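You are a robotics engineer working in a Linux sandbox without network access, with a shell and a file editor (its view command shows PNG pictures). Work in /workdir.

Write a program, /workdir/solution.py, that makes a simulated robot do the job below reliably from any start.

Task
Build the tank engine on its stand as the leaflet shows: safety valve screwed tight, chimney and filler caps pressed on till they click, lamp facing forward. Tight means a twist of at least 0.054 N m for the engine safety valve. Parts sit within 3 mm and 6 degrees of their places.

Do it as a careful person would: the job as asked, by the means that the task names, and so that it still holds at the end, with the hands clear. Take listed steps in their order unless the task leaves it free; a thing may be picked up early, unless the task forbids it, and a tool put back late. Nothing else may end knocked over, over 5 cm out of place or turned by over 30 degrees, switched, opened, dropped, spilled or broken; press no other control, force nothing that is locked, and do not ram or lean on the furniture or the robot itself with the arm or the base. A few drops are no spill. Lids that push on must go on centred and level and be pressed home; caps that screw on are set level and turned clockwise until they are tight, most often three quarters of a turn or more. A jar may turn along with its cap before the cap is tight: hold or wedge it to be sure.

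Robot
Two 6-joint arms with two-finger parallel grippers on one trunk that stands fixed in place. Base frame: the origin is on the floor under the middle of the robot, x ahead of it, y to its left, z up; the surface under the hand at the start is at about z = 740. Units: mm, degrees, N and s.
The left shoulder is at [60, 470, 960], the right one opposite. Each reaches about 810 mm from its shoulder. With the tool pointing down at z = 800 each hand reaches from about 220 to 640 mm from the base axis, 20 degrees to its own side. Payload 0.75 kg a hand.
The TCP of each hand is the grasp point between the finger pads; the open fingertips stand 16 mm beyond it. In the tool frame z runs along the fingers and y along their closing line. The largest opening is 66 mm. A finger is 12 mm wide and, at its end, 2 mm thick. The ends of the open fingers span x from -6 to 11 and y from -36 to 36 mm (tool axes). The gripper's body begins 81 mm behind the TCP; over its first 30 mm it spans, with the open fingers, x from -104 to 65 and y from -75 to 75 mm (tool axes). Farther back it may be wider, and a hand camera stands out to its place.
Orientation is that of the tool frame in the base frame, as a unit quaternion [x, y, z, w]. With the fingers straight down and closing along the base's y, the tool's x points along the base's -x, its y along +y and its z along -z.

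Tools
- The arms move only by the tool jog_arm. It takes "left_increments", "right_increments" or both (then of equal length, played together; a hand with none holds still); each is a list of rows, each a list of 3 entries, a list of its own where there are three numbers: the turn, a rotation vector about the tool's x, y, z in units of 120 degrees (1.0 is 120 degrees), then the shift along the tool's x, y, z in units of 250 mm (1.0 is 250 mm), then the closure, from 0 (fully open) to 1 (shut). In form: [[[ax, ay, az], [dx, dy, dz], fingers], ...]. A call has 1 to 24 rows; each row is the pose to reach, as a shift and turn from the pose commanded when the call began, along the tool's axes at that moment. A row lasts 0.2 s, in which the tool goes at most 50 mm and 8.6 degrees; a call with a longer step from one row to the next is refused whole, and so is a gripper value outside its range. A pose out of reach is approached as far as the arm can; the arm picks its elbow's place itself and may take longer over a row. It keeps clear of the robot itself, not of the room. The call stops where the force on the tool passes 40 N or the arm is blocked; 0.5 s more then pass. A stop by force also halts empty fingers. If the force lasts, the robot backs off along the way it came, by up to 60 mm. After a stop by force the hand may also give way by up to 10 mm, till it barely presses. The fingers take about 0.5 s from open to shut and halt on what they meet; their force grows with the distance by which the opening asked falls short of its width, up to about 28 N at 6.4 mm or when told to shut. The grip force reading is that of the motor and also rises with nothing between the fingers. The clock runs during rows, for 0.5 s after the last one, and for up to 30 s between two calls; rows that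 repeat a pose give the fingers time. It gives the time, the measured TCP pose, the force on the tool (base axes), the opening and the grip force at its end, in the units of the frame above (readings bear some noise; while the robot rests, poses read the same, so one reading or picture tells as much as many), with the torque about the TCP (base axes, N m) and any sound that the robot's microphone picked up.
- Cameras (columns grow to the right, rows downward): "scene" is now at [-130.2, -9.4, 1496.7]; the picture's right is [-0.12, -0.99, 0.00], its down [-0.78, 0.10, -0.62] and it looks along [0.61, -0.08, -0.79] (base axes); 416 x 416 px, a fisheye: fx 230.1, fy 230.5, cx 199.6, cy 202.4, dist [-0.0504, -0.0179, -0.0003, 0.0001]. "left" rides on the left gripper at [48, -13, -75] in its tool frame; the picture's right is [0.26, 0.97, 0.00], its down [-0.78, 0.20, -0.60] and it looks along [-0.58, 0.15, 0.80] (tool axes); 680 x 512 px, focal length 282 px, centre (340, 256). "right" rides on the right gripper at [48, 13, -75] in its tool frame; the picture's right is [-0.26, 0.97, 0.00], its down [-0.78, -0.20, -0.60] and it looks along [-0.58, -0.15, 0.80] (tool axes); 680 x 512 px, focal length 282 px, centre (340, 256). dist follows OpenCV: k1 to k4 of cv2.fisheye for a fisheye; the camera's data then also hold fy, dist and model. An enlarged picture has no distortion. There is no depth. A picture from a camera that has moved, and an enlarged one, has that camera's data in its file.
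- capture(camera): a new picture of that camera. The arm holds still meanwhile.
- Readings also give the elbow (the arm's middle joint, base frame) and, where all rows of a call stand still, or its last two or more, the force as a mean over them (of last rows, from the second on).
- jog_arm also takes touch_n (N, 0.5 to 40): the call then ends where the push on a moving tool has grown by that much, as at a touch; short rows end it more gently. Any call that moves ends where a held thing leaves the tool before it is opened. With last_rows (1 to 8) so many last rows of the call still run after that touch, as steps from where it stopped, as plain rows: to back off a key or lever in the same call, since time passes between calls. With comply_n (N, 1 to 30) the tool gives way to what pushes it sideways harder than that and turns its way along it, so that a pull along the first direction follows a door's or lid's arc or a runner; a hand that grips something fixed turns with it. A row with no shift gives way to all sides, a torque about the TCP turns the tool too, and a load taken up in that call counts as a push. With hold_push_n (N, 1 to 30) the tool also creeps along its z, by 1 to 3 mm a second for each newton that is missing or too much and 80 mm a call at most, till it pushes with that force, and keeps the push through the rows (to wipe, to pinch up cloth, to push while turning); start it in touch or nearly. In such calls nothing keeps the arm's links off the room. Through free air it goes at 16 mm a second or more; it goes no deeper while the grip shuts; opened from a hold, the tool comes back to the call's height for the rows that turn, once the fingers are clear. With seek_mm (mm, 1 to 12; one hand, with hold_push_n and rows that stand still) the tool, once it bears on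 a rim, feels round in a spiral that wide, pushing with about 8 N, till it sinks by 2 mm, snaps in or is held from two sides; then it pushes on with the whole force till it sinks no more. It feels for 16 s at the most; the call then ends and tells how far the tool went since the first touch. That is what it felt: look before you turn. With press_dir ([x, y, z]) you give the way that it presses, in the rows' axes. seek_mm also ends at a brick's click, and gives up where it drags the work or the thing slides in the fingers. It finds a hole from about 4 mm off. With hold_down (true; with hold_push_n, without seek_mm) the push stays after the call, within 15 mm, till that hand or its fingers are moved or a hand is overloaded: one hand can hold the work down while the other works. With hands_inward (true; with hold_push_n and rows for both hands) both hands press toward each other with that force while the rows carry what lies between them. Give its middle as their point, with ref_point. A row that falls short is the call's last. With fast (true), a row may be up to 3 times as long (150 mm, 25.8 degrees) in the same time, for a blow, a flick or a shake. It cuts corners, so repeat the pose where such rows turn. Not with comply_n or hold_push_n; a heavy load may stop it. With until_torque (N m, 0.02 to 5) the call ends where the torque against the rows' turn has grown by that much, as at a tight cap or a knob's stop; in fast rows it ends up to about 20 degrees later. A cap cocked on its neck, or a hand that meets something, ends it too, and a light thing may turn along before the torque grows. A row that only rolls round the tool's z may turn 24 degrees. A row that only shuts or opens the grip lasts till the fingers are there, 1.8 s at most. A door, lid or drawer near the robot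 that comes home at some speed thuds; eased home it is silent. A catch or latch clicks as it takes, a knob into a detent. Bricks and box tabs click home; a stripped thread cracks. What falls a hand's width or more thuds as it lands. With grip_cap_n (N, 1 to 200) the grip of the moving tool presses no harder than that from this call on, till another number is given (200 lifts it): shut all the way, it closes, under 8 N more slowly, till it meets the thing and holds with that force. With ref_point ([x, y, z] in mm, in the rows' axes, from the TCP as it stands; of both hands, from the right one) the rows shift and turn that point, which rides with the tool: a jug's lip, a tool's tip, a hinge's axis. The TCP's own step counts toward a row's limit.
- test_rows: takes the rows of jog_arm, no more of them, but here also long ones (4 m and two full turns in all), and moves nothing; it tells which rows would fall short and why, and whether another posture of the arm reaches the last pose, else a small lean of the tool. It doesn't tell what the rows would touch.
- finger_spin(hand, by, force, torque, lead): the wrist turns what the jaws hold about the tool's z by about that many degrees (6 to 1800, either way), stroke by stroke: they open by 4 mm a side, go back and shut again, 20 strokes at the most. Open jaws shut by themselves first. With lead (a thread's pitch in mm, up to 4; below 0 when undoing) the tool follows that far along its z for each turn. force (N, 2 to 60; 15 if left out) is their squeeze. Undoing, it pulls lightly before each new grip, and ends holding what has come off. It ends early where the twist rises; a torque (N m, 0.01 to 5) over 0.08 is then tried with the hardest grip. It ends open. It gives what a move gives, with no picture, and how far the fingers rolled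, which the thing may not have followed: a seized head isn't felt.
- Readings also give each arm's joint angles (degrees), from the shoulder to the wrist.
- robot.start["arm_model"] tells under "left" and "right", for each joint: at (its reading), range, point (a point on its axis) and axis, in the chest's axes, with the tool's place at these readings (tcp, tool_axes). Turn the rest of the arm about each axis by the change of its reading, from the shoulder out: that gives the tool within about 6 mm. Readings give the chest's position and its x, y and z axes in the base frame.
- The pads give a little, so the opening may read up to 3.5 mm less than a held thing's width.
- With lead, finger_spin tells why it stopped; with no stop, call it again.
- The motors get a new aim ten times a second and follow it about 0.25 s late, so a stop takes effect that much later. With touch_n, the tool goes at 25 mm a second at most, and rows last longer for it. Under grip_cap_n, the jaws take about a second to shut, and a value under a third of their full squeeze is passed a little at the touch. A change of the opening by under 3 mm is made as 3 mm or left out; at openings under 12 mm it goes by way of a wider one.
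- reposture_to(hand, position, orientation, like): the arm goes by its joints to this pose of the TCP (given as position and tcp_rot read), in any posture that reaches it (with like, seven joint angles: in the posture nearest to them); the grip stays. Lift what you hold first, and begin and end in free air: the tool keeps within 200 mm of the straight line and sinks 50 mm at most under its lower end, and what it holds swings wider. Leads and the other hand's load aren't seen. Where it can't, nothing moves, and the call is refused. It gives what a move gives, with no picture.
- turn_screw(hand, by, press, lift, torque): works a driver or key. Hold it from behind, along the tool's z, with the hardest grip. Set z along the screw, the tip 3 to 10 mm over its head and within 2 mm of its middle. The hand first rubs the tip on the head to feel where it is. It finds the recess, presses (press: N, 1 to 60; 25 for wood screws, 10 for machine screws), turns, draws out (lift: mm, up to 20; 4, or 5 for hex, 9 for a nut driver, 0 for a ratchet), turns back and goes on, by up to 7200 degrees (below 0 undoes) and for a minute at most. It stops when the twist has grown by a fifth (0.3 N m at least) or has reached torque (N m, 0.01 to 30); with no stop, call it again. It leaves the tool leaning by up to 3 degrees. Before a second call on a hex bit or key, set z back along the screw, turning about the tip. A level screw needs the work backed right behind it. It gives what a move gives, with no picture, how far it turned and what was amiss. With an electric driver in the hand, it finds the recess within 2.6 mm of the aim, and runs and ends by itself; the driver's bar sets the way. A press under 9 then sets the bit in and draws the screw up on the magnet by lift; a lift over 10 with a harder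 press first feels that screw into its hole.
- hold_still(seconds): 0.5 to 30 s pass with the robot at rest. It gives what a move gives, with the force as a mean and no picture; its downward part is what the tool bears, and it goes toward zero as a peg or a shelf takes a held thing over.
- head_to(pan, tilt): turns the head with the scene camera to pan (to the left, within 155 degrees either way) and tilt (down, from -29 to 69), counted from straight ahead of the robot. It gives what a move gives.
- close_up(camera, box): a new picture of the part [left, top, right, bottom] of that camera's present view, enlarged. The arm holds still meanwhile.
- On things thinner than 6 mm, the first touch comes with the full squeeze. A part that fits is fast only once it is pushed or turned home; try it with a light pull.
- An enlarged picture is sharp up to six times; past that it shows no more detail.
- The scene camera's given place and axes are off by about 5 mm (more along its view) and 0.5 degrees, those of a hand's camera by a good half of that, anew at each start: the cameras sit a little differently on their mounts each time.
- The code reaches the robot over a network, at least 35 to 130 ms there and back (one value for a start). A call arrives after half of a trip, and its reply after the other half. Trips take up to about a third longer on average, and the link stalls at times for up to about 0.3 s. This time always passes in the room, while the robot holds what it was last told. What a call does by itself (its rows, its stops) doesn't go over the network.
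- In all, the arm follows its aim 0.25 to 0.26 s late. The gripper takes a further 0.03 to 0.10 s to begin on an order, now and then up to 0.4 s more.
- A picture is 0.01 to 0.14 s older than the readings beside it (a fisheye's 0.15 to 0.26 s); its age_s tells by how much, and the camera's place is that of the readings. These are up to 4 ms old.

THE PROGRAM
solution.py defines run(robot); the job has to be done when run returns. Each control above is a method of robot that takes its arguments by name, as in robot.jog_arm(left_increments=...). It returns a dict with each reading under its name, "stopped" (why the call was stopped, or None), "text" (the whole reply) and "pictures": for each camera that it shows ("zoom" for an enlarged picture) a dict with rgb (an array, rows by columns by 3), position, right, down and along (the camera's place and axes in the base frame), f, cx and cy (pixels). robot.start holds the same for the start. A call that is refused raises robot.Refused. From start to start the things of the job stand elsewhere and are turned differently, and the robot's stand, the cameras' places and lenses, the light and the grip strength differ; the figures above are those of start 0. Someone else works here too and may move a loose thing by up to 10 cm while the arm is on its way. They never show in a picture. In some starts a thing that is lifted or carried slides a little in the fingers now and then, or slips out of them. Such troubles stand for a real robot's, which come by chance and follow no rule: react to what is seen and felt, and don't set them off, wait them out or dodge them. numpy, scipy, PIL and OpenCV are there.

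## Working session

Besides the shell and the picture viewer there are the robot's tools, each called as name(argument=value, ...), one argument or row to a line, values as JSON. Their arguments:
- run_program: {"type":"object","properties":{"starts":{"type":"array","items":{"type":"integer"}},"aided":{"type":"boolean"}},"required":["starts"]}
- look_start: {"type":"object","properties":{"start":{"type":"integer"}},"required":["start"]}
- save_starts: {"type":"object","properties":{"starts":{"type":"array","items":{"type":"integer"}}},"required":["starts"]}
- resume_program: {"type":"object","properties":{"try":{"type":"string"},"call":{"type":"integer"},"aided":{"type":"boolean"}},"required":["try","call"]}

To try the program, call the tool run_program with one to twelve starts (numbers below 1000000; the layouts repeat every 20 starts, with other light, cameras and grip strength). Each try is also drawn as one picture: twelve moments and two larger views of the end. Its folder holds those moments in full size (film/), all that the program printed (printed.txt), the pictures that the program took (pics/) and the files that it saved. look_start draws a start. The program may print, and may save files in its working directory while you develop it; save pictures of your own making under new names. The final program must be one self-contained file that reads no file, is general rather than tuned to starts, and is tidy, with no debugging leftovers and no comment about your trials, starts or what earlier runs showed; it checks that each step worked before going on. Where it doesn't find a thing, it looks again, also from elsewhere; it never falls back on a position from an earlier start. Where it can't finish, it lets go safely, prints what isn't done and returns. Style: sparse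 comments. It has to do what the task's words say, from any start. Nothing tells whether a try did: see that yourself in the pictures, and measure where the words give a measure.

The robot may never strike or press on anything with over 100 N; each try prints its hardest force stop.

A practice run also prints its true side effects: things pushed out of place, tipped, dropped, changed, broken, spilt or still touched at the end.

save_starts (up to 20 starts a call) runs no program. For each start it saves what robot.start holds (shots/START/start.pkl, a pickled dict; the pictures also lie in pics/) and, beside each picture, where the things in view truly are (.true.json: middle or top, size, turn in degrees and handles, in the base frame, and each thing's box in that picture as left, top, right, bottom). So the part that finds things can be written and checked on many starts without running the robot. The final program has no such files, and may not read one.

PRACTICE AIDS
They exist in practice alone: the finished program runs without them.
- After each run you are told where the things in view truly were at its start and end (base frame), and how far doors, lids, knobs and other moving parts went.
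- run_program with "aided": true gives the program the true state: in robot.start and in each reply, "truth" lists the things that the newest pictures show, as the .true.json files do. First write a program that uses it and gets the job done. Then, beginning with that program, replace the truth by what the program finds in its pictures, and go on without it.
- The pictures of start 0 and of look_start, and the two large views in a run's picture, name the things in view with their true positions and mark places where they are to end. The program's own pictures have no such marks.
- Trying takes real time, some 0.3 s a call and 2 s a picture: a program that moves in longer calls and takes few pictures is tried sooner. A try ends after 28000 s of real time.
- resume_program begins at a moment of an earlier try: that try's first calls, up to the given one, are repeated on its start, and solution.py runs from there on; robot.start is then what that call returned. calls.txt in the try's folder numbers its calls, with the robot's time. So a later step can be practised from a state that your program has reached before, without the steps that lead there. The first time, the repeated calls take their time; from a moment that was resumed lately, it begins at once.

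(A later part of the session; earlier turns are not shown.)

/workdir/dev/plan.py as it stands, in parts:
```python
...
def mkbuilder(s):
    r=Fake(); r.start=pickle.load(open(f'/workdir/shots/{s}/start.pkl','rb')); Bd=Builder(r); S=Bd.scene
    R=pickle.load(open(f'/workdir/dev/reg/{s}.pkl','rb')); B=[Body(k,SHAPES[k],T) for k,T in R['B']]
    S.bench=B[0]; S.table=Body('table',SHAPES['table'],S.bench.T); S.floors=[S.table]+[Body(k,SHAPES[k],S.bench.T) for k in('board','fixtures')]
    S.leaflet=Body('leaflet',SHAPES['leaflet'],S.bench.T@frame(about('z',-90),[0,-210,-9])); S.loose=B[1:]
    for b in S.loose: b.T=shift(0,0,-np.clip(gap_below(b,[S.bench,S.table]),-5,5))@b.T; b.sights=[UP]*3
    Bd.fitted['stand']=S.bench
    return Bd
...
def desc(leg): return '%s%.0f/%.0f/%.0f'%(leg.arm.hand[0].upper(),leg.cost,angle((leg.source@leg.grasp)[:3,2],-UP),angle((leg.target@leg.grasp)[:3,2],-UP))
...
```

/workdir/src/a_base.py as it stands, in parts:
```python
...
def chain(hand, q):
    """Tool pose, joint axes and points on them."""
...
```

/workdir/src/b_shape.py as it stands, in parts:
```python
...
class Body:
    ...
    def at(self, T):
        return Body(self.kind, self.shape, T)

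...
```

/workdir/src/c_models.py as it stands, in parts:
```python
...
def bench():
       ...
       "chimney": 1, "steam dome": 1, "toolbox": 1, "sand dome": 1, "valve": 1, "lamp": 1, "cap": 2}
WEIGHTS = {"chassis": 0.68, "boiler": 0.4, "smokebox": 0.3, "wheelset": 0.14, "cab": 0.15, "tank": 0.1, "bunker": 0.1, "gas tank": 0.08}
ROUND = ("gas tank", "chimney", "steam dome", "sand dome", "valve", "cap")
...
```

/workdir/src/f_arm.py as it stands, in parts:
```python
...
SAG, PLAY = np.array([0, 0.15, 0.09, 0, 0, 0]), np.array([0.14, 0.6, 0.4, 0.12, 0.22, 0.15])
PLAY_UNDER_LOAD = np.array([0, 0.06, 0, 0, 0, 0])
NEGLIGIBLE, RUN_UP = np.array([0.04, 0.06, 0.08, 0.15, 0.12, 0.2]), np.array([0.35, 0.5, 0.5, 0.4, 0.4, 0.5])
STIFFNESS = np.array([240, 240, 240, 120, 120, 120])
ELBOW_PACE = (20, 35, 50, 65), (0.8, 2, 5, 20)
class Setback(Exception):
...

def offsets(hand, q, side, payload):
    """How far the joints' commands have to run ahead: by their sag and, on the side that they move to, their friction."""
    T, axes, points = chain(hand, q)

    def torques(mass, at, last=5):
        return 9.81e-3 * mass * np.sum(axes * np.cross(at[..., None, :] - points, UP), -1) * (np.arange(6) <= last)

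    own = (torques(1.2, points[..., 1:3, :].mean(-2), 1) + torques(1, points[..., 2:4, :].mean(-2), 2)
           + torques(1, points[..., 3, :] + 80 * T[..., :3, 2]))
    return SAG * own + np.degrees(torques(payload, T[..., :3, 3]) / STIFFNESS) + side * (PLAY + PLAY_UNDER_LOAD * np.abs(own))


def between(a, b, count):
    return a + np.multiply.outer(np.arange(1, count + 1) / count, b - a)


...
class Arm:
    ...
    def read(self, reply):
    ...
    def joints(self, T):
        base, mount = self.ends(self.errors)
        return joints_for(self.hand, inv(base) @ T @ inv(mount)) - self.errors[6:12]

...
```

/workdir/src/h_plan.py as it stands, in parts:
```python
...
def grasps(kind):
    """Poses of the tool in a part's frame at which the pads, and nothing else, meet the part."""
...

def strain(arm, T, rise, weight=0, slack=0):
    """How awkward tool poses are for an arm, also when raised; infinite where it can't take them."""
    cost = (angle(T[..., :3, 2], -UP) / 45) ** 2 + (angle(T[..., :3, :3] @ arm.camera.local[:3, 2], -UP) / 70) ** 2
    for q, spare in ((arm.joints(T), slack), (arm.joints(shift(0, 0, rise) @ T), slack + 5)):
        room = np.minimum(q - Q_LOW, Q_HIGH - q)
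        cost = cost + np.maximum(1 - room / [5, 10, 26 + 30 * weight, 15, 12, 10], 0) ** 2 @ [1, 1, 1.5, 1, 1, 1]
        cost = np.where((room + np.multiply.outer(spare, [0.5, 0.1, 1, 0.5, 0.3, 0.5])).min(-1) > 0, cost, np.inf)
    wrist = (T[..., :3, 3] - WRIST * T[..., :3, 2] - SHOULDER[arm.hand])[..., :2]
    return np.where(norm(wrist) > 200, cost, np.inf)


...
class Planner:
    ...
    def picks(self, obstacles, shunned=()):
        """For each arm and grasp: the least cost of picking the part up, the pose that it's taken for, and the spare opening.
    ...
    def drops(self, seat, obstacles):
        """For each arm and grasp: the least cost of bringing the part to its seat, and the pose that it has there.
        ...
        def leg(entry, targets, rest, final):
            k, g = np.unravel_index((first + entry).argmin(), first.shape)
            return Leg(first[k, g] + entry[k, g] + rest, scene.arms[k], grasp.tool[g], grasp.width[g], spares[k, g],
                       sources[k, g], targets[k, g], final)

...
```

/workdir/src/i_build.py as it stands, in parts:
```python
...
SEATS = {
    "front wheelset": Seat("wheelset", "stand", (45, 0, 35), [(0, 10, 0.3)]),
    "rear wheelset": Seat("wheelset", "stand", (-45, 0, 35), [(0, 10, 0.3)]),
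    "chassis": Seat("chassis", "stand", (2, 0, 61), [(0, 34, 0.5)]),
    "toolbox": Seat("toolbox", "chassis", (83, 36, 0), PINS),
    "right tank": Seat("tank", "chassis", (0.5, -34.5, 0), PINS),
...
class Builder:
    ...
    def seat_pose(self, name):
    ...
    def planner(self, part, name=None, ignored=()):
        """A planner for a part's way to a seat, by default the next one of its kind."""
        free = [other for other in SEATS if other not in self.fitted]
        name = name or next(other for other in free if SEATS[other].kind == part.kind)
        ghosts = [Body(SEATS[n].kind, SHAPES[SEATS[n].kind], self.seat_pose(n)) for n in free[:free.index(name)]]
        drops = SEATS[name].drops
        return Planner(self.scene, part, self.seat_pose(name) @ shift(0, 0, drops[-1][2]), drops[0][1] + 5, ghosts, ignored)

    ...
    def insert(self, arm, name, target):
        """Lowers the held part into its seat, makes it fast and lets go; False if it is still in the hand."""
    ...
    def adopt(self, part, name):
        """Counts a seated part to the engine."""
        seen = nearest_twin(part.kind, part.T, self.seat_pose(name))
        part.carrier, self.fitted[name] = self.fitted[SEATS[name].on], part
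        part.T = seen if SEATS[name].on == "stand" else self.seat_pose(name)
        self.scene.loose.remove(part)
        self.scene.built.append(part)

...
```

```bash
cd /workdir && cat dev/hook.py solution.py dev/plan.py dev/torq.py dev/why.py dev/fake.py; ls dev runs | head -120
```

```text
"""logging wrappers for development runs"""
import sys; sys.path.insert(0,'/workdir/dev')
from dv import *
import i_build, g_scene, f_arm, e_search, h_plan
from i_build import *
class Spy:
    def __init__(s,robot,n=0): s.r=robot; s.n=n; s.start=robot.start; s.Refused=robot.Refused; s.truth={}; s.t=0; s.texts=[]
    def __getattr__(s,name):
        f=getattr(s.r,name)
        def call(**k):
            s.n+=1; r=f(**k); s.t=r.get('time_s',s.t); t=r.get('truth') or []
            s.seen=t['things'] if isinstance(t,dict) else t
            extra=[l for l in r['text'].split('\n') if l and not l.startswith(('left','right','time','chest','head','stops so','truth','pic','The pic'))]
            if extra and name not in('capture','close_up'): say('   !',name,str(extra)[:400])
            if name not in('capture','close_up'): s.texts.append((s.n,r['text']))
            return r
        return call
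G={}
def say(*a):
    print('%d %.0fs'%(G['spy'].n,G['spy'].t),*[np.round(x,1).tolist() if isinstance(x,np.ndarray) else '%.2f'%x if isinstance(x,float) else x for x in a],file=G['f'],flush=True)
def wrap(cls,name,after,before=None):
    f=getattr(cls,name)
    def g(*a,**k):
        b=before(*a,**k) if before else None; r=f(*a,**k); after(r,b,*a,**k); return r
    setattr(cls,name,g)
def snap(tag,view,bodies,others):
    os.makedirs('o',exist_ok=True); im=draw(view,bodies,others,count=400)
    cv2.imwrite('o/%04d_%s.jpg'%(G['spy'].n,tag.replace(' ','')),im[:,:,::-1],[1,88])
def state(B):
    spy=B.scene.robot; holders=[B.scene]+B.scene.arms
    for h in holders: h.robot=None
    keep=[(a.picture,a.reply) for a in B.scene.arms]
    for a in B.scene.arms: a.picture=None; a.reply={k:v for k,v in a.reply.items() if k!='pictures'}
    import io; buf=io.BytesIO(); P=pickle.Pickler(buf); ids={id(v):k for k,v in SHAPES.items()}
    P.persistent_id=lambda o: ids.get(id(o)); P.dump(B)
    for h in holders: h.robot=spy
    for a,(p,r) in zip(B.scene.arms,keep): a.picture,a.reply=p,r
    return buf.getvalue()
def restore(data,robot=None):
    import io; U=pickle.Unpickler(io.BytesIO(data) if isinstance(data,bytes) else open(data,'rb')); U.persistent_load=SHAPES.get; B=U.load()
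    for h in [B.scene]+B.scene.arms: h.robot=robot
    return B
def keep(B,tag):
    os.makedirs('s',exist_ok=True); open('s/%04d_%s.pkl'%(G['spy'].n,tag.replace(' ','')),'wb').write(state(B))
def truth_of(part):
    X=[x for x in getattr(G['spy'],'seen',[]) if NAMES.get(x['name'])==part.kind]
    if not X: return ''
    x=min(X,key=lambda x:norm(part.middle-x['centre'])); return 'truth-me %s t%s y%s'%((x['centre']-part.middle).round(1).tolist(),x['tilt'],x['yaw'])
def install(robot,n=0,pics=True):
    import traceback
    spy=G['spy']=Spy(robot,n); G['f']=open('trace.txt','w') if pics else sys.stdout; i_build.print=lambda *a:say('>>>',*a)
    if G.get('done'): return spy
    G['done']=1
    def rec(r,b,arm,*a,**k): G['view']=r
    wrap(Arm,'close_up',rec)
    def looked(r,b,S,arm,*a,**k):
        G['view']=r; d=offset(arm.tool,b)
        if norm(d[:3])>.8 or norm(d[3:])>.3: say('   look',arm.hand,d)
        elif norm(d)==0: say('   look',arm.hand,'NOT LOCATED')
        snap('look',r,[S.bench]+S.built+S.loose+arm.fingers,[]); keep(G['B'],'look')
    def exam(r,T,S,arm,view,part):
        v=G['view']; e=evidence([v],part,S.things(part))
        say('  exam',part.kind,r,'m %.2f sh %.2f'%e[1:],np.r_[part.middle-part.at(T).middle,misturn(part.kind,T,part.T)],'up %.2f'%part.T[2,2],'riv',[round(float(h)) for h,_ in part.rivals],truth_of(part)); snap('exam_'+part.kind,v,[part],S.things(part))
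    def load(r,b,S,arm):
        part=arm.load; v=G['view']; e=evidence([v],part,S.things(part)); R=np.kron(np.eye(2),arm.tool.T[:3,:3].T)
        say('  load',part.kind,r,'m %.2f sh %.2f'%e[1:],R@offset(part,arm.tool.T@b),'w',arm.width,truth_of(part)); snap('load_'+part.kind,v,[part],S.things(part))
    def seated(r,b,B,arm,part,name):
        v=G['view']; e=evidence([v],part,B.scene.things(part)); d=inv(B.seat_pose(name))@nearest_twin(part.kind,part.T,B.seat_pose(name))
        say('SEATED' if r else 'NOT SEATED',name,'m %.2f'%e.match,d[:3,3],rotvec(d[:3,:3]),'hd %.0f'%heading(part.T),'views',len(part.sights),truth_of(part),'cpu %.0f'%time.process_time(),'wall %.0f'%(time.time()-T0)); snap('seat_'+name,v,[part],B.scene.things(part))
    if pics:
        wrap(Scene,'look',looked,lambda S,arm,*a,**k:arm.tool.T)
        wrap(Scene,'confirm',exam,lambda S,arm,view,part:part.T); wrap(Scene,'look_at_load',load,lambda S,arm:arm.load.local)
        wrap(Builder,'seated',seated); wrap(Builder,'adopt',lambda r,b,B,part,name:(say('FITTED',name),keep(B,'after_'+name)))
        wrap(Scene,'find_parts',lambda r,b,S,v,*a,**k:(say('found',[p.kind for p in r],'missing',S.missing()),snap('parts',v,[S.bench]+S.loose,[]) if r else 0))
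    def leg(r,b,P,*a,**k):
        say(' plan',P.part.kind,*(('none',) if r is None else (r.arm.hand,'cost',r.cost,'final' if r.final else 'stage %s'%r.target[:3,3].round(),'tilts %.0f %.0f'%(angle((r.source@r.grasp)[:3,2],-UP),angle((r.target@r.grasp)[:3,2],-UP)),'w',float(r.width))),'%.1fs'%(time.process_time()-b))
    wrap(Planner,'first_leg',leg,lambda *a,**k:time.process_time()); wrap(Planner,'in_place',leg,lambda *a,**k:time.process_time())
    wrap(Arm,'follow',lambda r,b,arm,*a,**k:say('    follow',arm.load and arm.load.kind,(forward(arm.hand,arm.q)-forward(arm.hand,arm.intent))[:3,3],'q3 %.0f'%arm.q[2],'F %.0f'%norm(np.array(arm.reply[arm.hand+'_force']))))
    wrap(Arm,'settle',lambda r,b,arm,T,way,pts,*a,**k:say('   settle',arm.short_of(T,pts),'calls',G['spy'].n-b),lambda *a,**k:G['spy'].n)
    wrap(Arm,'creep',lambda r,b,arm,T,p,*a,**k:say('    creep',-arm.short_of(T,p),rotvec(arm.tool.T[:3,:3]@T[:3,:3].T),'F %.0f'%norm(np.array(arm.reply[arm.hand+'_force']))))
    wrap(Arm,'press',lambda r,b,arm,way,p:say('   press',arm.clicked,-arm.short_of(b[0],p),'calls',G['spy'].n-b[1]),lambda arm,*a:(arm.tool.T,G['spy'].n))
    wrap(Arm,'grip',lambda r,b,arm,o,**k:say('    grip',float(o),'w',arm.width,'f',arm.reply[arm.hand+'_grip_force'],(arm.tool.T-b)[:3,3]),lambda arm,*a,**k:arm.tool.T)
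    adv=Builder.advance
    def advance(B,*a):
        try: return adv(B,*a)
        except Setback: raise
        except Exception: say('BUG',traceback.format_exc()[-700:]); raise RuntimeError('bug')
    Builder.advance=advance
    return spy
T0=time.time()
import sys; sys.path.insert(0,'/workdir/dev')
from hook import *
@experiment(3300)
def run(robot):
    B=G['B']=Builder(install(robot)); LOG.append(G['spy'].texts); B.build()
    for arm in B.scene.arms: B.scene.park(arm)
    import resource; print('undone',[n for n in SEATS if n not in B.fitted],'cpu %.0f'%time.process_time(),'MB',resource.getrusage(0).ru_maxrss//1024)
import sys; sys.path.insert(0,'/workdir/dev')
from reg import *
from i_build import *
class Fake: pass
def mkbuilder(s):
    r=Fake(); r.start=pickle.load(open(f'/workdir/shots/{s}/start.pkl','rb')); Bd=Builder(r); S=Bd.scene
    R=pickle.load(open(f'/workdir/dev/reg/{s}.pkl','rb')); B=[Body(k,SHAPES[k],T) for k,T in R['B']]
    S.bench=B[0]; S.table=Body('table',SHAPES['table'],S.bench.T); S.floors=[S.table]+[Body(k,SHAPES[k],S.bench.T) for k in('board','fixtures')]
    S.leaflet=Body('leaflet',SHAPES['leaflet'],S.bench.T@frame(about('z',-90),[0,-210,-9])); S.loose=B[1:]
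    for b in S.loose: b.T=shift(0,0,-np.clip(gap_below(b,[S.bench,S.table]),-5,5))@b.T; b.sights=[UP]*3
    Bd.fitted['stand']=S.bench
    return Bd
def mkscene(s): return mkbuilder(s).scene
def desc(leg): return '%s%.0f/%.0f/%.0f'%(leg.arm.hand[0].upper(),leg.cost,angle((leg.source@leg.grasp)[:3,2],-UP),angle((leg.target@leg.grasp)[:3,2],-UP))
class Stop(Exception): pass
def simulate(B,verbose=7):
    S=B.scene; msg=[]
    def take(part,leg,force=0): B.got=(part,leg); raise Stop
    B.take=take
    for name,early in [(n,True) for n in list(SEATS)[:2:-1]]+[(n,False) for n in SEATS]:
        kind=SEATS[name].kind; m=[]; cost=0
        for n in range(6):
            parts=[p for p in S.loose if p.kind==kind and (not early or B.shut_in(p,name))]
            if not parts: break
            try: B.fetch(parts,name,early)
            except Stop: part,leg=B.got
            except Setback: m.append('FAIL'); leg=None; part=parts[0]; cost=99; break
            part.T=leg.target; m.append((part.kind+'>' if part.kind!=kind else '')+desc(leg)); cost=max(cost,leg.cost)
            if leg.final: break
        if not early:
            if not parts: part=Body(kind,SHAPES[kind],np.eye(4)); S.loose.append(part)
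            part.T=B.seat_pose(name); B.adopt(part,name)
        if len(m)>1 or cost>verbose or m and early: msg.append(('[%s:%s]' if early else '%s:%s')%(name.replace(' ','')[:9],','.join(m)))
    return ' '.join(msg)
if __name__=='__main__':
  t0=time.process_time(); print({k:len(grasps(k).tool) for k in KIT},time.process_time()-t0)
  for s in map(int,sys.argv[1:]):
    B=mkbuilder(s); t0=time.process_time(); m=simulate(B,10)
    print(s,B.scene.bench.T[:2,3].round(),'%.0fs'%(time.process_time()-t0),m,flush=True)
    import resource; print('  MB',resource.getrusage(0).ru_maxrss//1024) if os.environ.get('MEM') else 0
import sys,glob,pickle,re
sys.path.insert(0,'/workdir/src')
from f_arm import *
def tau(hand,q,payload):
    T,axes,points=chain(hand,q)
    def torques(mass, at, last=5): return 9.81e-3 * mass * np.sum(axes * np.cross(at[..., None, :] - points, UP), -1) * (np.arange(6) <= last)
    own = (torques(1.2, points[..., 1:3, :].mean(-2), 1) + torques(1, points[..., 2:4, :].mean(-2), 2)+ torques(1, points[..., 3, :] + 80 * T[..., :3, 2]))
    return -own[1],-torques(payload,T[:3,3])[1]
rows=[]
for d in sorted(glob.glob('/workdir/runs/%03d_start*'%int(sys.argv[1])),key=lambda d:int(d.split('start')[1])):
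    L=pickle.load(open(d+'/log.pkl','rb')); T=[x for x in L if isinstance(x,list) and x and isinstance(x[0],tuple)][0]
    load={}; cur=None
    for l in open(d+'/trace.txt'):
        m=re.match(r'(\d+) \d+s\s+follow (.*?) \[',l)
        if m: load[int(m[1])]=m[2]
    for k,(n,t) in enumerate(T[1:],1):
        for h in HANDS:
            g=lambda t:np.array(eval(re.search(h+'_joint angles: (.*)',t)[1]))[[0,1,3,4,5,6]]*MIRROR[h]
            try: a,b=g(T[k-1][1]),g(t)
            except Exception: continue
            if norm(a-b)<.5: continue
            stop=bool(re.search('passed its limit|blocked',t))
            ks=[x for x in load if x<=n]; kind=load[max(ks)] if ks else 'None'
            ta=tau(h,a,WEIGHTS.get(kind,.02) if kind!='None' else 0); tb=tau(h,b,WEIGHTS.get(kind,.02) if kind!='None' else 0)
            dt=float(re.search('time_s: (.*)',t)[1])-float(re.search('time_s: (.*)',T[k-1][1])[1])
            rows.append((sum(ta),d.split('start')[1],n,h,kind,ta,sum(tb),a[1],b[1]-a[1],dt,stop))
rows.sort(reverse=True)
print(WEIGHTS)
for r in rows:
    if (r[10] or r[8]<-3 and r[0]>float(sys.argv[2])): print('%.2f s%s %d %s %s own %.2f -> %.2f q2 %.0f %+.1f dt %.1f %s'%(r[0],r[1],r[2],r[3],r[4],r[5][0],r[6],r[7],r[8],r[9],'STOP' if r[10] else ''))
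import sys; sys.path.insert(0,'/workdir/dev')
from replay import *
def state_at(r,s,n):
    F=sorted(glob.glob(rundir(r,s)+'/s/*.pkl')); return restore([f for f in F if int(os.path.basename(f)[:4])<=n][-1])
def why(B,kind,name=None):
    S=B.scene
    for part in [p for p in S.loose if p.kind==kind]:
        P=B.planner(part,name); print(kind,'at',part.middle.round(),'z axis',part.T[:3,2].round(2),'x axis',part.T[:3,0].round(2),'bench',S.bench.T[:3,3].round(),'near',[(o.kind,round(norm(o.middle-part.middle))) for o in S.loose if o is not part and norm(o.middle-part.middle)<130])
        for tag,obs in (('all',P.obstacles),('no loose',[b for b in P.obstacles if b not in S.loose]),('floors',S.floors)):
            c,poses,sp=P.picks(obs); k,g=np.unravel_index(c.argmin(),c.shape); T=poses[k,g]@P.grasps.tool[g]
            print(' picks',tag,np.isfinite(c).sum(1),'min %.1f'%c.min(),'z',T[:3,2].round(2),'q',S.arms[k].joints(T).round(),'w',P.grasps.width[g])
        c,_=P.drops(P.seat,P.obstacles+P.ghosts); print(' drops',np.isfinite(c).sum(1),c.min(1).round(1)); leg=P.first_leg(); print(' leg',leg and (leg.cost,leg.final,leg.target[:3,3].round(),leg.target[:3,2].round(1)))
if __name__=='__main__':
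    for a in sys.argv[1:]:
        r,s,n,kind=a.split(':'); print('==',a); why(state_at(r,s,int(n)),kind)
"""dry run of the motion code on a kinematic stand-in, with collision checks"""
import sys; sys.path.insert(0,'/workdir/dev')
from plan import *
import hook; from hook import G,say,install
class Robot:
    class Refused(Exception): pass
    def __init__(s,start):
        s.start=start; s.r={k:v for k,v in start.items() if k!='pictures'}; s.t=0; s.q={}; s.cmd={}; s.block={h:None for h in HANDS}; s.worst={}
        for h in HANDS: s.q[h]=np.array(start[h+'_joint angles'])[[0,1,3,4,5,6]]*MIRROR[h]; s.cmd[h]=forward(h,s.q[h])
    def go(s,h,T,width):
        arm=s.B.scene.arms[HANDS.index(h)]; q=joints_for(h,T); mid=offsets(h,q,0,arm.payload); play=offsets(h,q,1,arm.payload)-mid
        s.q[h]=np.clip(s.q[h],q-mid-play,q-mid+play)
        if q[2]<11.5 or q[1]>71.5 or q[4]>127: say('LIMIT',q)
        S=s.B.scene; P=arm.pose(s.q[h])[None]; obs=S.obstacles(s.target)
        g=hand_gaps(P,width,obs,3.)[0]
        if g<-.3: b=min(obs,key=lambda b:hand_gaps(P,width,[b],3.)[0]); k=('hand',b.kind,s.name); s.worst[k]=min(s.worst.get(k,0),round(g,1))
        if arm.load:
            L=P@arm.load.local; far=norm(L[0,:2,3]-s.B.seat_pose(s.name)[:2,3])>6 and L[0,2,3]>s.pickz+6
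            if far and (g:=part_gaps(arm.load.shape,L,obs,3.)[0])<-.3: b=min(obs,key=lambda b:part_gaps(arm.load.shape,L,[b],3.)[0]); k=(arm.load.kind,b.kind,s.name); s.worst[k]=min(s.worst.get(k,0),round(g,1))
    def reply(s,text=''):
        for h in HANDS:
            T=forward(h,s.q[h]); s.r[h+'_joint angles']=np.insert(s.q[h]*MIRROR[h],2,0); s.r[h+'_position']=T[:3,3]; s.r[h+'_tcp_rot']=Rotation.from_matrix(T[:3,:3]).as_quat()
        return dict(s.r,stopped=None,text=text,time_s=s.t)
    def jog_arm(s,grip_cap_n=None,**k):
        (key,rows),=k.items(); h=key.split('_')[0]; last=np.eye(4); assert 1<=len(rows)<=24
        for r,p,c in rows:
            D=frame(rot(np.array(r)*120),np.array(p)*250); d=inv(last)@D; last=D
            if norm(d[:3,3])>50 or norm(rotvec(d[:3,:3]))>8.6: raise s.Refused('step %s %s'%(d[:3,3],rotvec(d[:3,:3])))
            w=(1-c)*66; w=max(w,s.block[h] or 0); s.go(h,s.cmd[h]@D,w); s.t+=.2
        s.cmd[h]=s.cmd[h]@last; s.t+=.6; s.r[h+'_width']=w
        return s.reply('heard: snap' if s.pressing else '')
    def reposture_to(s,hand,position,orientation,like):
        s.cmd[hand]=frame(Rotation.from_quat(orientation).as_matrix(),position); return s.reply()
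R={}
def patch():
    def confirm(S,arm,view,part): R['r'].target=part; return True
    Scene.look=lambda S,arm,**k:None; Scene.confirm=confirm; Scene.look_at_load=lambda S,arm:True
    def seated(B,arm,part,name):
        if part.kind in('lamp','valve'): B.scene.peer(part,toward=-UP-B.scene.bench.T[:3,0] if part.kind=='lamp' else None)
        d=inv(B.seat_pose(name))@nearest_twin(part.kind,part.T,B.seat_pose(name)); say('SEATED',name,d[:3,3],rotvec(d[:3,:3])); part.T=nearest_twin(part.kind,B.seat_pose(name),part.T); return True
    Builder.seated=seated
    take=Builder.take
    def t(B,part,leg,*a):
        r=R['r']; grip=leg.arm.grip; r.pickz=part.T[2,3]
        def g(o,**k): r.block[leg.arm.hand]=leg.width-.7; grip(o,**k)
        leg.arm.grip=g
        try: return take(B,part,leg,*a)
        finally: del leg.arm.grip
    Builder.take=t
    rel=Builder.release
    def release(B,arm): R['r'].block[arm.hand]=None; rel(B,arm); R['r'].target=None
    Builder.release=release
    press=Arm.press
    def p(arm,*a): R['r'].pressing=True; press(arm,*a); R['r'].pressing=False
    Arm.press=p
    bring=Builder.bring
    def b(B,name,early=False): R['r'].name=name; bring(B,name,early)
    Builder.bring=b
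    Scene.survey=lambda S,kinds:None; Scene.find_parts=lambda *a:None; Scene.find_fixtures=lambda S:None
if __name__=='__main__':
  patch()
  for s in map(int,sys.argv[1:]):
    B=mkbuilder(s); t0=time.process_time(); r=R['r']=Robot(B.scene.robot.start); r.B=B; r.target=None; r.pressing=False; r.name='start'
    spy=install(r,pics=False); G['f']=open('/tmp/fake_%d.txt'%s,'w')
    for h in [B.scene]+B.scene.arms: h.robot=spy
    for a in B.scene.arms: a.get_in_step()
    B.build(); G['f'].close()
    L=[l.strip() for l in open('/tmp/fake_%d.txt'%s) if '>>>' in l or 'BUG' in l or 'LIMIT' in l]
    print(s,'cpu %.0f sim %.0f calls %d'%(time.process_time()-t0,r.t,spy.n),'undone',[n for n in SEATS if n not in B.fitted],{k:float(v) for k,v in r.worst.items()},L[:6],flush=True)
dev:
__pycache__
b8.py
body.py
bundle.py
colour.py
colours.pkl
deadband.py
det.py
dv.py
exp.py
fake.py
farcap.py
fing.py
fric.py
gmm.py
hook.py
init8.py
init8b.py
kin0.py
lampyaw.py
lk.py
mstat.py
pics.py
plan.py
plan2.py
plot.py
reg
reg.py
replay.py
setnum.py
sfm.py
sheet.py
show.py
state8.pkl
stops.py
t.py
torq.py
view0.py
why.py

runs:
002_start0
003_start0
004_start0
005_start0
006_start0
007_start0
008_start0
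009_start0
010_start1
010_start2
010_start3
010_start4
011_start0
011_start10
011_start11
011_start12
011_start13
011_start14
011_start4
011_start5
011_start6
011_start7
011_start8
011_start9
012_start15
012_start16
012_start17
012_start18
012_start19
013_start0
013_start1
013_start2
014_start0
014_start1
015_start0
015_start1
016_start0
017_start0
017_start1
018_start0
018_start1
019_start0
020_start1
021_start1
022_start0
022_start8
023_start0
023_start11
023_start19
023_start8
024_start1
024_start11
024_start19
024_start8
025_start0
025_start1
025_start2
025_start3
025_start4
026_start0
026_start1
027_start0
027_start1
027_start2
028_start0
028_start1
028_start2
029_start0
029_start1
029_start11
029_start13
029_start14
029_start17
029_start2
029_start3
029_start5
029_start7
029_start8
```

```bash
cd /workdir && ls runs/029_start2; cat dev/bundle.py | head -30; python3 dev/torq.py 29 13.0 | head -70
```

```text
calls.txt
film
film.png
log.pkl
o
pics
printed.txt
s
solution.py
trace.txt
watchdog.txt
import sys,re; sys.path.insert(0,'/workdir/dev')
from dv import *
import b_shape
SRC='/workdir/src/c_models.py'
NUM=re.compile(r'(?<![\w.])\d+\.\d+')
class Params:
    """float literals of a model function are its parameters; equal literals are tied"""
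    def __init__(s):
        s.src=open(SRC).read(); s.block={}; s.val={}
        for k in MODELS:
            fn=MODELS[k].__name__
            m=re.search(r'def %s\(\):\n(?:(?:    .*)?\n)+?(?=\n\S)'%fn,s.src); b=m.group(0)
            if k=='chassis': b=re.search(r'FOOTPLATE_PINS = .*\n.*\n',s.src).group(0)+b
            s.block[k]=b; s.val[k]={t:float(t) for t in dict.fromkeys(NUM.findall(b))}
    def pieces(s,k,val=None):
        val=val or s.val[k]; import c_models; g=dict(vars(c_models))
        exec(NUM.sub(lambda m:repr(float(val[m.group(0)])),s.block[k]),g); return g[MODELS[k].__name__]()
    def deriv(s,k):
        c0=np.vstack([c for c,_ in s.pieces(k)])
        return np.array([(np.vstack([c for c,_ in s.pieces(k,s.val[k]|{t:v+.01})])-c0)/.01 for t,v in s.val[k].items()])
    def install(s,k):
        SHAPES[k].__init__(s.pieces(k),SHAPES[k].bevel)
        if k=='finger': SHAPES['other finger'].__init__([(c*[1,-1,1],p) for c,p in s.pieces(k)])
def bundle(groups,free,P,kinds,reaches,count=200,sig=1.5,homes=None,verbose=True):
    """groups: (views, seen, others)"""
    bodies=list(free); ix={b:6*i for i,b in enumerate(bodies)}; n=6*len(bodies); px={}
    for k in kinds: px[k]=n; n+=len(P.val[k])
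    homes={b:b.local for b in bodies}|(homes or {})
    prior=block_diag(*[np.linalg.inv(free[b]) for b in bodies],np.eye(n-6*len(bodies))/sig**2)
    for reach in reaches:
{'chassis': 0.68, 'boiler': 0.4, 'smokebox': 0.3, 'wheelset': 0.14, 'cab': 0.15, 'tank': 0.1, 'bunker': 0.1, 'gas tank': 0.08}
15.50 s9 285 right chassis own 11.56 -> 15.37 q2 54 -0.1 dt 2.5 STOP
15.47 s7 205 left chassis own 11.39 -> 15.35 q2 52 -0.1 dt 1.5 STOP
15.39 s9 288 right chassis own 11.52 -> 15.29 q2 55 -0.1 dt 2.2 STOP
15.38 s7 208 left chassis own 11.39 -> 15.27 q2 52 +0.0 dt 2.0 STOP
15.24 s9 291 right chassis own 11.47 -> 15.13 q2 55 -0.3 dt 2.3 STOP
15.24 s7 211 left chassis own 11.36 -> 14.94 q2 52 -0.6 dt 2.1 STOP
15.06 s9 294 right chassis own 11.40 -> 14.97 q2 54 -0.7 dt 2.8 STOP
14.90 s9 297 right chassis own 11.32 -> 14.92 q2 54 -2.6 dt 3.1 STOP
14.90 s7 214 left chassis own 11.16 -> 14.77 q2 51 -0.2 dt 2.0 STOP
14.86 s9 300 right chassis own 11.22 -> 14.79 q2 51 -0.7 dt 2.2 STOP
14.78 s1 130 right boiler own 12.05 -> 14.74 q2 61 -0.2 dt 3.2 STOP
14.72 s3 616 left boiler own 12.13 -> 14.59 q2 62 -1.4 dt 2.4 STOP
14.68 s7 217 left chassis own 11.05 -> 14.53 q2 50 -0.6 dt 1.9 STOP
14.66 s1 133 right boiler own 12.00 -> 14.62 q2 60 -0.1 dt 3.2 STOP
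14.64 s3 602 left boiler own 12.07 -> 14.62 q2 61 -0.1 dt 1.2 STOP
14.63 s3 197 right chassis own 10.76 -> 14.54 q2 46 -0.4 dt 1.7 STOP
14.58 s1 136 right boiler own 12.00 -> 14.34 q2 60 -1.0 dt 3.8 STOP
14.58 s3 605 left boiler own 12.04 -> 14.48 q2 61 -0.1 dt 1.8 STOP
14.57 s9 254 right chassis own 10.70 -> 14.33 q2 43 -3.5 dt 2.0 
14.52 s17 440 left smokebox own 12.42 -> 12.11 q2 67 -18.3 dt 6.8 
14.51 s3 200 right chassis own 10.79 -> 14.43 q2 45 -0.1 dt 1.7 STOP
14.50 s17 525 left boiler own 11.87 -> 14.44 q2 57 -0.1 dt 3.6 STOP
14.48 s7 220 left chassis own 10.94 -> 13.65 q2 48 -8.9 dt 3.2 
14.47 s17 531 left boiler own 11.93 -> 13.19 q2 58 -15.3 dt 5.2 
14.47 s3 619 left boiler own 11.97 -> 14.36 q2 60 +0.5 dt 3.0 STOP
14.46 s3 203 right chassis own 10.82 -> 10.03 q2 45 -23.5 dt 4.8 
14.45 s17 528 left boiler own 11.88 -> 14.50 q2 57 +0.5 dt 4.0 STOP
14.38 s3 608 left boiler own 11.93 -> 14.26 q2 60 -0.4 dt 2.5 STOP
14.37 s7 105 left smokebox own 12.27 -> 14.22 q2 66 -1.4 dt 2.6 STOP
14.17 s3 622 left boiler own 11.81 -> 13.62 q2 59 -7.0 dt 3.4 
14.15 s7 108 left smokebox own 12.11 -> 13.97 q2 62 -1.2 dt 2.8 STOP
14.13 s8 334 right smokebox own 12.12 -> 13.99 q2 60 -1.8 dt 4.3 STOP
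14.11 s0 399 left boiler own 11.68 -> 13.99 q2 58 -1.1 dt 4.3 STOP
14.07 s0 109 right smokebox own 12.04 -> 11.04 q2 59 -30.0 dt 6.9 
14.00 s14 428 left boiler own 11.53 -> 13.94 q2 55 -0.5 dt 3.3 STOP
13.93 s0 402 left boiler own 11.57 -> 13.85 q2 56 -0.3 dt 4.2 STOP
13.93 s7 111 left smokebox own 11.97 -> 7.87 q2 60 -31.8 dt 5.8 
13.89 s3 435 left smokebox own 11.94 -> 11.58 q2 59 -22.2 dt 5.6 
13.85 s0 405 left boiler own 11.54 -> 13.71 q2 55 -4.7 dt 5.2 
13.85 s14 431 left boiler own 11.45 -> 13.89 q2 53 +0.0 dt 3.5 STOP
13.83 s8 337 right smokebox own 11.90 -> 13.20 q2 56 -7.5 dt 4.8 
13.56 s0 430 right boiler own 11.37 -> 13.40 q2 55 -4.3 dt 4.3 
13.43 s13 517 left boiler own 11.23 -> 13.09 q2 52 -5.4 dt 4.3 
13.41 s2 375 left smokebox own 11.69 -> 13.06 q2 59 -9.2 dt 4.9 
13.39 s13 472 left smokebox own 11.63 -> 9.56 q2 58 -27.9 dt 4.7 
13.33 s5 380 left boiler own 11.10 -> 11.93 q2 55 -20.6 dt 5.1 
13.29 s11 326 left smokebox own 11.55 -> 12.83 q2 56 -9.8 dt 5.1 
13.27 s3 525 left smokebox own 11.45 -> 11.09 q2 51 -10.2 dt 4.2 
13.20 s8 338 right smokebox own 11.37 -> 11.25 q2 48 -12.9 dt 3.5 
13.19 s17 532 left boiler own 10.87 -> 8.44 q2 42 -26.8 dt 3.4 
13.13 s3 484 left smokebox own 11.31 -> 11.00 q2 49 -9.1 dt 3.8 
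13.07 s14 193 right wheelset own 12.12 -> 11.35 q2 63 -17.3 dt 4.0 
13.06 s2 376 left smokebox own 11.33 -> 12.65 q2 50 -5.8 dt 4.4 
9.45 s11 406 right None own 9.45 -> 9.46 q2 42 +0.2 dt 0.8 STOP
```

```bash
cd /workdir && grep -n "valve" runs/029_start2/trace.txt | head -40; awk '/FITTED boiler/,/FITTED safety valve/' runs/029_start2/trace.txt | tail -75 | cut -c1-170
```

```text
3:16 9s found ['chassis', 'cab', 'boiler', 'tank', 'tank', 'roof', 'smokebox', 'bunker', 'gas tank', 'wheelset', 'wheelset', 'chimney', 'steam dome', 'toolbox', 'sand dome', 'valve', 'lamp', 'cap', 'cap'] missing []
30:48 62s   exam valve True m 0.77 sh 1.00 [8.4, 3.9, -7.6, 1.5, -0.1, 3.9] up 0.00 riv [] truth-me [9.4, 4.1, -0.4] t90 y177.0
401:427 614s  plan valve left cost 13.16 stage [349.   7. 757.] tilts 15 8 w 30.60 0.8s
404:431 623s   exam valve True m 0.81 sh 1.00 [0.4, -0.1, -1.0, -0.9, -0.4, -0.6] up 0.02 riv [] truth-me [9.1, 4.2, 0.6] t90 y177.0
410:437 631s     follow valve [0.0, -0.9, 2.0] q3 55 F 13
411:439 631s   load valve True m 0.83 sh 0.99 [-0.3, 1.2, -0.3, -0.8, -19.5, -0.4] w 29.80 truth-me [9.4, 3.9, 0.2] t90 y178.0
412:439 631s  plan valve left cost 9.55 stage [348.   7. 757.] tilts 17 5 w 29.80 0.6s
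413:440 637s     follow valve [-0.9, -1.4, 0.3] q3 52 F 3
414:442 637s   load valve True m 0.74 sh 0.99 [-0.0, 0.0, -0.0, -0.3, -0.8, 0.0] w 29.80 truth-me [10.0, 3.7, -0.1] t90 y178.0
415:443 639s     follow valve [-1.0, -0.9, 0.9] q3 53 F 3
419:446 644s  plan valve right cost 4.91 final tilts 45 45 w 16.00 0.5s
423:450 652s   exam valve True m 0.69 sh 1.00 [-2.2, 0.1, -1.0, -2.0, 0.1, 0.2] up 0.04 riv [] truth-me [10.0, 4.0, 0.7] t90 y177.0
431:457 663s     follow valve [-1.5, -1.3, -3.1] q3 102 F 9
432:459 663s   load valve True m 0.58 sh 0.99 [0.1, -0.1, 0.5, -0.2, -0.3, -0.4] w 14.40 truth-me [9.9, 3.9, 1.1] t90 y178.0
433:459 663s  plan valve right cost 2.37 final tilts 43 45 w 14.40 0.3s
434:461 670s     follow valve [0.7, -0.5, -0.5] q3 73 F 4
436:463 670s   load valve True m 0.54 sh 0.99 [0.2, -0.0, -0.1, 0.2, -0.4, -0.2] w 14.40 truth-me [9.5, 4.4, -0.0] t3 y14.0
437:464 672s     follow valve [-0.5, 0.6, 0.3] q3 72 F 12
438:465 673s     follow valve [0.1, 0.8, -1.5] q3 73 F 3
439:466 675s     follow valve [1.0, -1.4, -1.5] q3 72 F 5
440:467 676s     follow valve [-0.2, -0.9, 0.1] q3 73 F 2
441:468 678s     follow valve [1.4, 0.5, 0.1] q3 72 F 5
442:469 679s     follow valve [0.1, 1.0, 0.7] q3 73 F 3
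443:470 681s     follow valve [2.1, -1.3, -1.2] q3 72 F 5
444:471 682s     follow valve [1.5, -0.8, 0.9] q3 73 F 3
448:475 691s     follow valve [-0.1, 1.3, 1.3] q3 26 F 3
450:478 702s     follow valve [0.3, -1.2, -1.1] q3 50 F 16
452:481 711s     follow valve [-1.2, 1.2, -0.1] q3 26 F 15
454:484 722s     follow valve [0.4, -1.2, -0.5] q3 50 F 13
456:487 732s     follow valve [-0.1, 1.7, 1.5] q3 25 F 15
458:490 743s     follow valve [0.6, 0.0, -0.5] q3 50 F 17
460:493 752s     follow valve [0.0, 1.2, 1.6] q3 26 F 6
462:496 763s     follow valve [0.9, -0.6, -1.0] q3 50 F 16
464:499 772s     follow valve [-0.2, 1.2, 0.5] q3 27 F 16
466:502 783s     follow valve [0.7, -1.0, -0.4] q3 51 F 15
468:505 792s     follow valve [0.5, 1.5, 1.6] q3 24 F 15
470:508 804s     follow valve [0.7, -1.3, -1.3] q3 51 F 17
472:511 813s     follow valve [-0.6, 1.7, -0.3] q3 25 F 15
474:514 824s     follow valve [1.3, -0.2, -1.3] q3 50 F 17
476:517 833s     follow valve [0.0, 1.2, 0.3] q3 27 F 16
512 814s     grip 26.00 w 25.90 f 0.10 [0.1, -0.8, 0.3]
514 824s     follow valve [1.3, -0.2, -1.3] q3 50 F 17
515 826s     grip 0.00 w 15.00 f 11.00 [-0.3, 0.1, 0.2]
517 833s     follow valve [0.0, 1.2, 0.3] q3 27 F 16
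518 834s     grip 26.00 w 25.90 f 0.10 [-0.4, -0.6, -5.9]
520 844s     follow valve [0.6, -2.0, -1.8] q3 51 F 16
521 847s     follow valve [1.7, -0.7, -1.6] q3 49 F 18
522 849s     grip 0.00 w 15.00 f 12.10 [-1.4, 0.3, -0.2]
524 856s     follow valve [0.4, 0.3, -0.5] q3 26 F 15
525 858s     grip 26.00 w 25.90 f 0.10 [-1.6, -0.9, -11.4]
527 867s     follow valve [0.4, -0.3, -0.5] q3 51 F 17
528 871s     follow valve [1.0, -1.3, -0.5] q3 50 F 16
529 873s     grip 0.00 w 14.70 f 11.10 [-0.4, 0.3, 0.3]
531 880s     follow valve [-0.1, 0.9, 1.3] q3 26 F 15
532 882s     grip 26.00 w 25.60 f 0.10 [-0.6, -0.6, -3.9]
534 891s     follow valve [1.6, -0.4, -1.4] q3 50 F 17
535 893s     grip 0.00 w 15.00 f 11.70 [-1.2, 0.3, 1.0]
537 900s     follow valve [-0.1, 0.8, 1.0] q3 27 F 16
538 902s     grip 26.00 w 25.90 f 0.10 [-1.0, 0.5, -1.0]
540 911s     follow valve [0.6, 0.0, -0.8] q3 50 F 16
541 913s     grip 0.00 w 15.00 f 11.60 [-0.4, -0.1, -0.1]
542 917s     follow valve [-0.5, 0.8, 1.0] q3 53 F 13
543 919s     grip 30.40 w 30.10 f 0.10 [-0.5, -1.0, -0.4]
544 921s     follow None [-0.5, -0.3, -0.6] q3 58 F 13
545 923s     follow None [-1.4, -0.0, -0.6] q3 67 F 13
547 923s SEATED safety valve m 0.63 [-0.1, 0.6, 1.0] [-1.0, 0.3, -0.1] hd 13 views 1 truth-me [10.9, 5.4, 0.3] t0 y15.0 cpu 51 wall 1353
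547 923s  plan valve right cost 2.54 final tilts 38 38 w 16.00 0.3s
548 926s     follow None [0.2, -0.4, -1.0] q3 73 F 3
551 926s   exam valve True m 0.63 sh 0.97 [0.5, 0.4, -0.5, 0.8, 0.2, -0.3] up 1.00 riv [] truth-me [10.4, 5.0, 0.9] t0 y15.0
552 928s     follow None [-0.1, -0.1, 0.6] q3 70 F 10
553 930s     follow None [0.9, 0.4, -0.0] q3 67 F 9
553 930s    settle [[-1.0, -0.3, 0.1]] calls 2
554 931s     creep [0.4, -0.5, -0.6] [-0.2, 0.2, -0.1] F 11
555 933s     grip 0.00 w 14.70 f 13.00 [0.1, 0.7, 0.4]
556 934s     grip 0.00 w 14.70 f 13.10 [0.1, -0.0, 0.0]
557 938s     follow valve [1.9, -0.8, 1.3] q3 31 F 17
558 939s     grip 26.00 w 25.90 f 0.10 [-1.7, 1.5, -1.7]
560 948s     follow valve [1.0, -1.0, -1.7] q3 44 F 18
561 952s     follow valve [1.3, -0.9, -0.1] q3 44 F 17
562 954s     grip 0.00 w 14.70 f 11.70 [-0.7, 0.2, -0.1]
564 960s     follow valve [1.6, -1.5, 2.0] q3 33 F 16
565 961s     grip 26.00 w 25.90 f 0.10 [-1.0, 1.5, -0.9]
567 970s     follow valve [1.3, -1.4, -0.4] q3 44 F 18
568 972s     grip 0.00 w 15.00 f 11.00 [-1.0, 0.6, -0.2]
570 979s     follow valve [1.5, -1.2, 0.8] q3 31 F 3
571 980s     grip 26.00 w 25.90 f 0.00 [-1.6, 2.1, -3.1]
573 989s     follow valve [0.6, -0.8, -0.9] q3 44 F 19
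574 991s     grip 0.00 w 15.00 f 11.10 [-0.0, -0.1, -0.2]
576 997s     follow valve [0.8, -1.6, 1.0] q3 32 F 17
577 998s     grip 26.00 w 25.90 f 0.00 [-1.3, 1.6, -0.0]
579 1008s     follow valve [0.7, -1.4, -0.9] q3 45 F 17
580 1009s     grip 0.00 w 14.70 f 12.30 [-0.2, -0.0, 0.2]
582 1016s     follow valve [0.5, -1.7, 1.1] q3 33 F 17
583 1017s     grip 26.00 w 25.90 f 0.10 [-1.3, 1.9, 0.3]
585 1026s     follow valve [0.6, -1.0, -1.3] q3 44 F 17
586 1028s     grip 0.00 w 14.70 f 12.40 [-0.7, -0.0, 0.2]
587 1033s     follow valve [1.4, -1.7, 0.6] q3 31 F 18
588 1034s     grip 26.00 w 25.90 f 0.00 [-2.5, 2.7, -0.0]
590 1044s     follow valve [1.4, 0.4, -0.7] q3 43 F 18
591 1048s     follow valve [0.3, -1.5, -0.6] q3 45 F 18
592 1052s     follow valve [1.0, 0.1, -0.5] q3 44 F 19
593 1054s     grip 0.00 w 15.00 f 13.10 [-1.0, -0.1, -0.7]
594 1059s     follow valve [0.6, -0.7, 0.9] q3 33 F 19
595 1060s     grip 26.00 w 25.90 f 0.00 [-0.5, 0.5, -0.5]
597 1069s     follow valve [0.7, -1.7, -1.0] q3 45 F 17
598 1074s     follow valve [1.3, -1.2, -1.7] q3 44 F 18
599 1075s     grip 0.00 w 15.00 f 11.30 [-1.1, 0.3, 0.2]
600 1079s     follow valve [0.9, -1.5, 0.3] q3 58 F 12
601 1081s     grip 30.70 w 30.70 f 0.10 [-0.2, -0.0, 0.1]
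602 1083s     follow None [0.2, -0.7, -1.2] q3 64 F 14
603 1086s     follow None [0.8, -0.2, -0.2] q3 37 F 11
606 1091s     follow None [-0.4, -1.4, -2.1] q3 110 F 7
607 1096s     follow None [-2.7, 1.6, -1.0] q3 77 F 10
609 1096s SEATED safety valve m 0.58 [0.1, -0.1, -0.0] [-0.8, 0.5, 0.1] hd 16 views 2 truth-me [9.9, 5.0, 1.2] t0 y15.0 cpu 54 wall 1681
609 1096s FITTED safety valve
```

```bash
cd /workdir && cp -r src /tmp/src_029 && python3 - <<'E'
import re
def sub(f,a,b,n=1):
    s=open(f).read(); assert s.count(a)>=1,(f,a); open(f,'w').write(s.replace(a,b) if n==0 else s.replace(a,b,n))
f='src/f_arm.py'
s=open(f).read()
i=s.index('def offsets('); j=s.index('def between(')
s=s[:i]+'''def torques(hand, q, payload):
    """What the arm's own weight, and what a load, puts on each joint."""
    T, axes, points = chain(hand, q)

    def of(mass, at, last=5):
        return 9.81e-3 * mass * np.sum(axes * np.cross(at[..., None, :] - points, UP), -1) * (np.arange(6) <= last)

    own = of(1.2, points[..., 1:3, :].mean(-2), 1) + of(1, points[..., 2:4, :].mean(-2), 2) + of(1, points[..., 3, :] + 80 * T[..., :3, 2])
    return own, of(payload, T[..., :3, 3])


def overload(hand, q, payload):
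    """By how many N m an arm is too heavy for its shoulder to raise it briskly."""
    return -sum(torques(hand, q, payload))[..., 1] - SHOULDER_TORQUE


def offsets(hand, q, side, payload):
    """How far the joints' commands have to run ahead: by their sag and, on the side that they move to, their friction."""
    own, load = torques(hand, q, payload)
    return SAG * own + np.degrees(load / STIFFNESS) + side * (PLAY + PLAY_UNDER_LOAD * np.abs(own + load))


'''+s[j:]
s=s.replace("STIFFNESS = np.array([240, 240, 240, 120, 120, 120])","STIFFNESS, SHOULDER_TORQUE = np.array([240, 240, 240, 120, 120, 120]), 13.5")
open(f,'w').write(s)
sub('src/c_models.py','"chassis": 0.68, "boiler": 0.4,','"chassis": 0.64, "boiler": 0.45,')
sub('src/h_plan.py','''    wrist = (T[..., :3, 3] - WRIST''','''    if weight > 0.2:
        cost = cost + toll * np.maximum(overload(arm.hand, arm.joints(T), weight), 0)
    wrist = (T[..., :3, 3] - WRIST''')
sub('src/h_plan.py','def strain(arm, T, rise, weight=0, slack=0):','def strain(arm, T, rise, weight=0, slack=0, toll=8):')
sub('dev/plan.py',"def desc(leg): return '%s%.0f/%.0f/%.0f'%(","def ov(leg,P): return overload(leg.arm.hand,leg.arm.joints(P@leg.grasp),W[0])\nW=[0]\ndef desc(leg): return ('(%+.1f %+.1f)'%(ov(leg,leg.source),ov(leg,leg.target)) if W[0]>.2 else '')+'%s%.0f/%.0f/%.0f'%(")
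sub('dev/plan.py',"part.T=leg.target; m.append","W[0]=WEIGHTS.get(part.kind,0); part.T=leg.target; m.append")
sub('dev/plan.py',"if len(m)>1 or cost>verbose or m and early:","if len(m)>1 or cost>verbose or m and (early or WEIGHTS.get(kind,0)>.2):")
E
cat > dev/heavy.py <<'E'
import sys; sys.path.insert(0,'/workdir/dev')
from plan import *
for s in map(int,sys.argv[1:]):
    B=mkbuilder(s); S=B.scene; out=[]
    for name in SEATS:
        kind=SEATS[name].kind; part=next(p for p in S.loose if p.kind==kind)
        if WEIGHTS.get(kind,0)>.2:
            P=B.planner(part,name); w=WEIGHTS[kind]
            def best(c,poses):
                o=np.array([overload(a.hand,a.joints(poses[k]@P.grasps.tool),w) for k,a in enumerate(S.arms)]); o[~np.isfinite(c)]=np.inf
                return o.min(1)
            a=best(*P.picks(P.obstacles)[:2]); b=best(*P.drops(P.seat,P.obstacles))
            out.append('%s pick %+.1f drop %+.1f %+.1f'%(kind[:4],a.min(),*b))
        part.T=B.seat_pose(name); B.adopt(part,name)
    print(s,S.bench.T[:2,3].round(),' | '.join(out),flush=True)
E
timeout 500 python3 dev/heavy.py 0 1 2 3 4 5 6 7 8 9 10 11 12 13 14 15 16 17 18 19
```

```text
0 [ 530. -180.] chas pick -3.7 drop +inf -0.8 | smok pick +0.5 drop +0.6 -2.4 | boil pick -0.4 drop +inf -3.4
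1 [530. -80.] chas pick -2.0 drop +3.1 +0.5 | smok pick -0.1 drop -1.0 -0.8 | boil pick -1.4 drop +1.2 -1.9Traceback (most recent call last):
  File "/workdir/dev/heavy.py", line 6, in <module>
    kind=SEATS[name].kind; part=next(p for p in S.loose if p.kind==kind)
                                ~~~~^^^^^^^^^^^^^^^^^^^^^^^^^^^^^^^^^^^^
StopIteration
```

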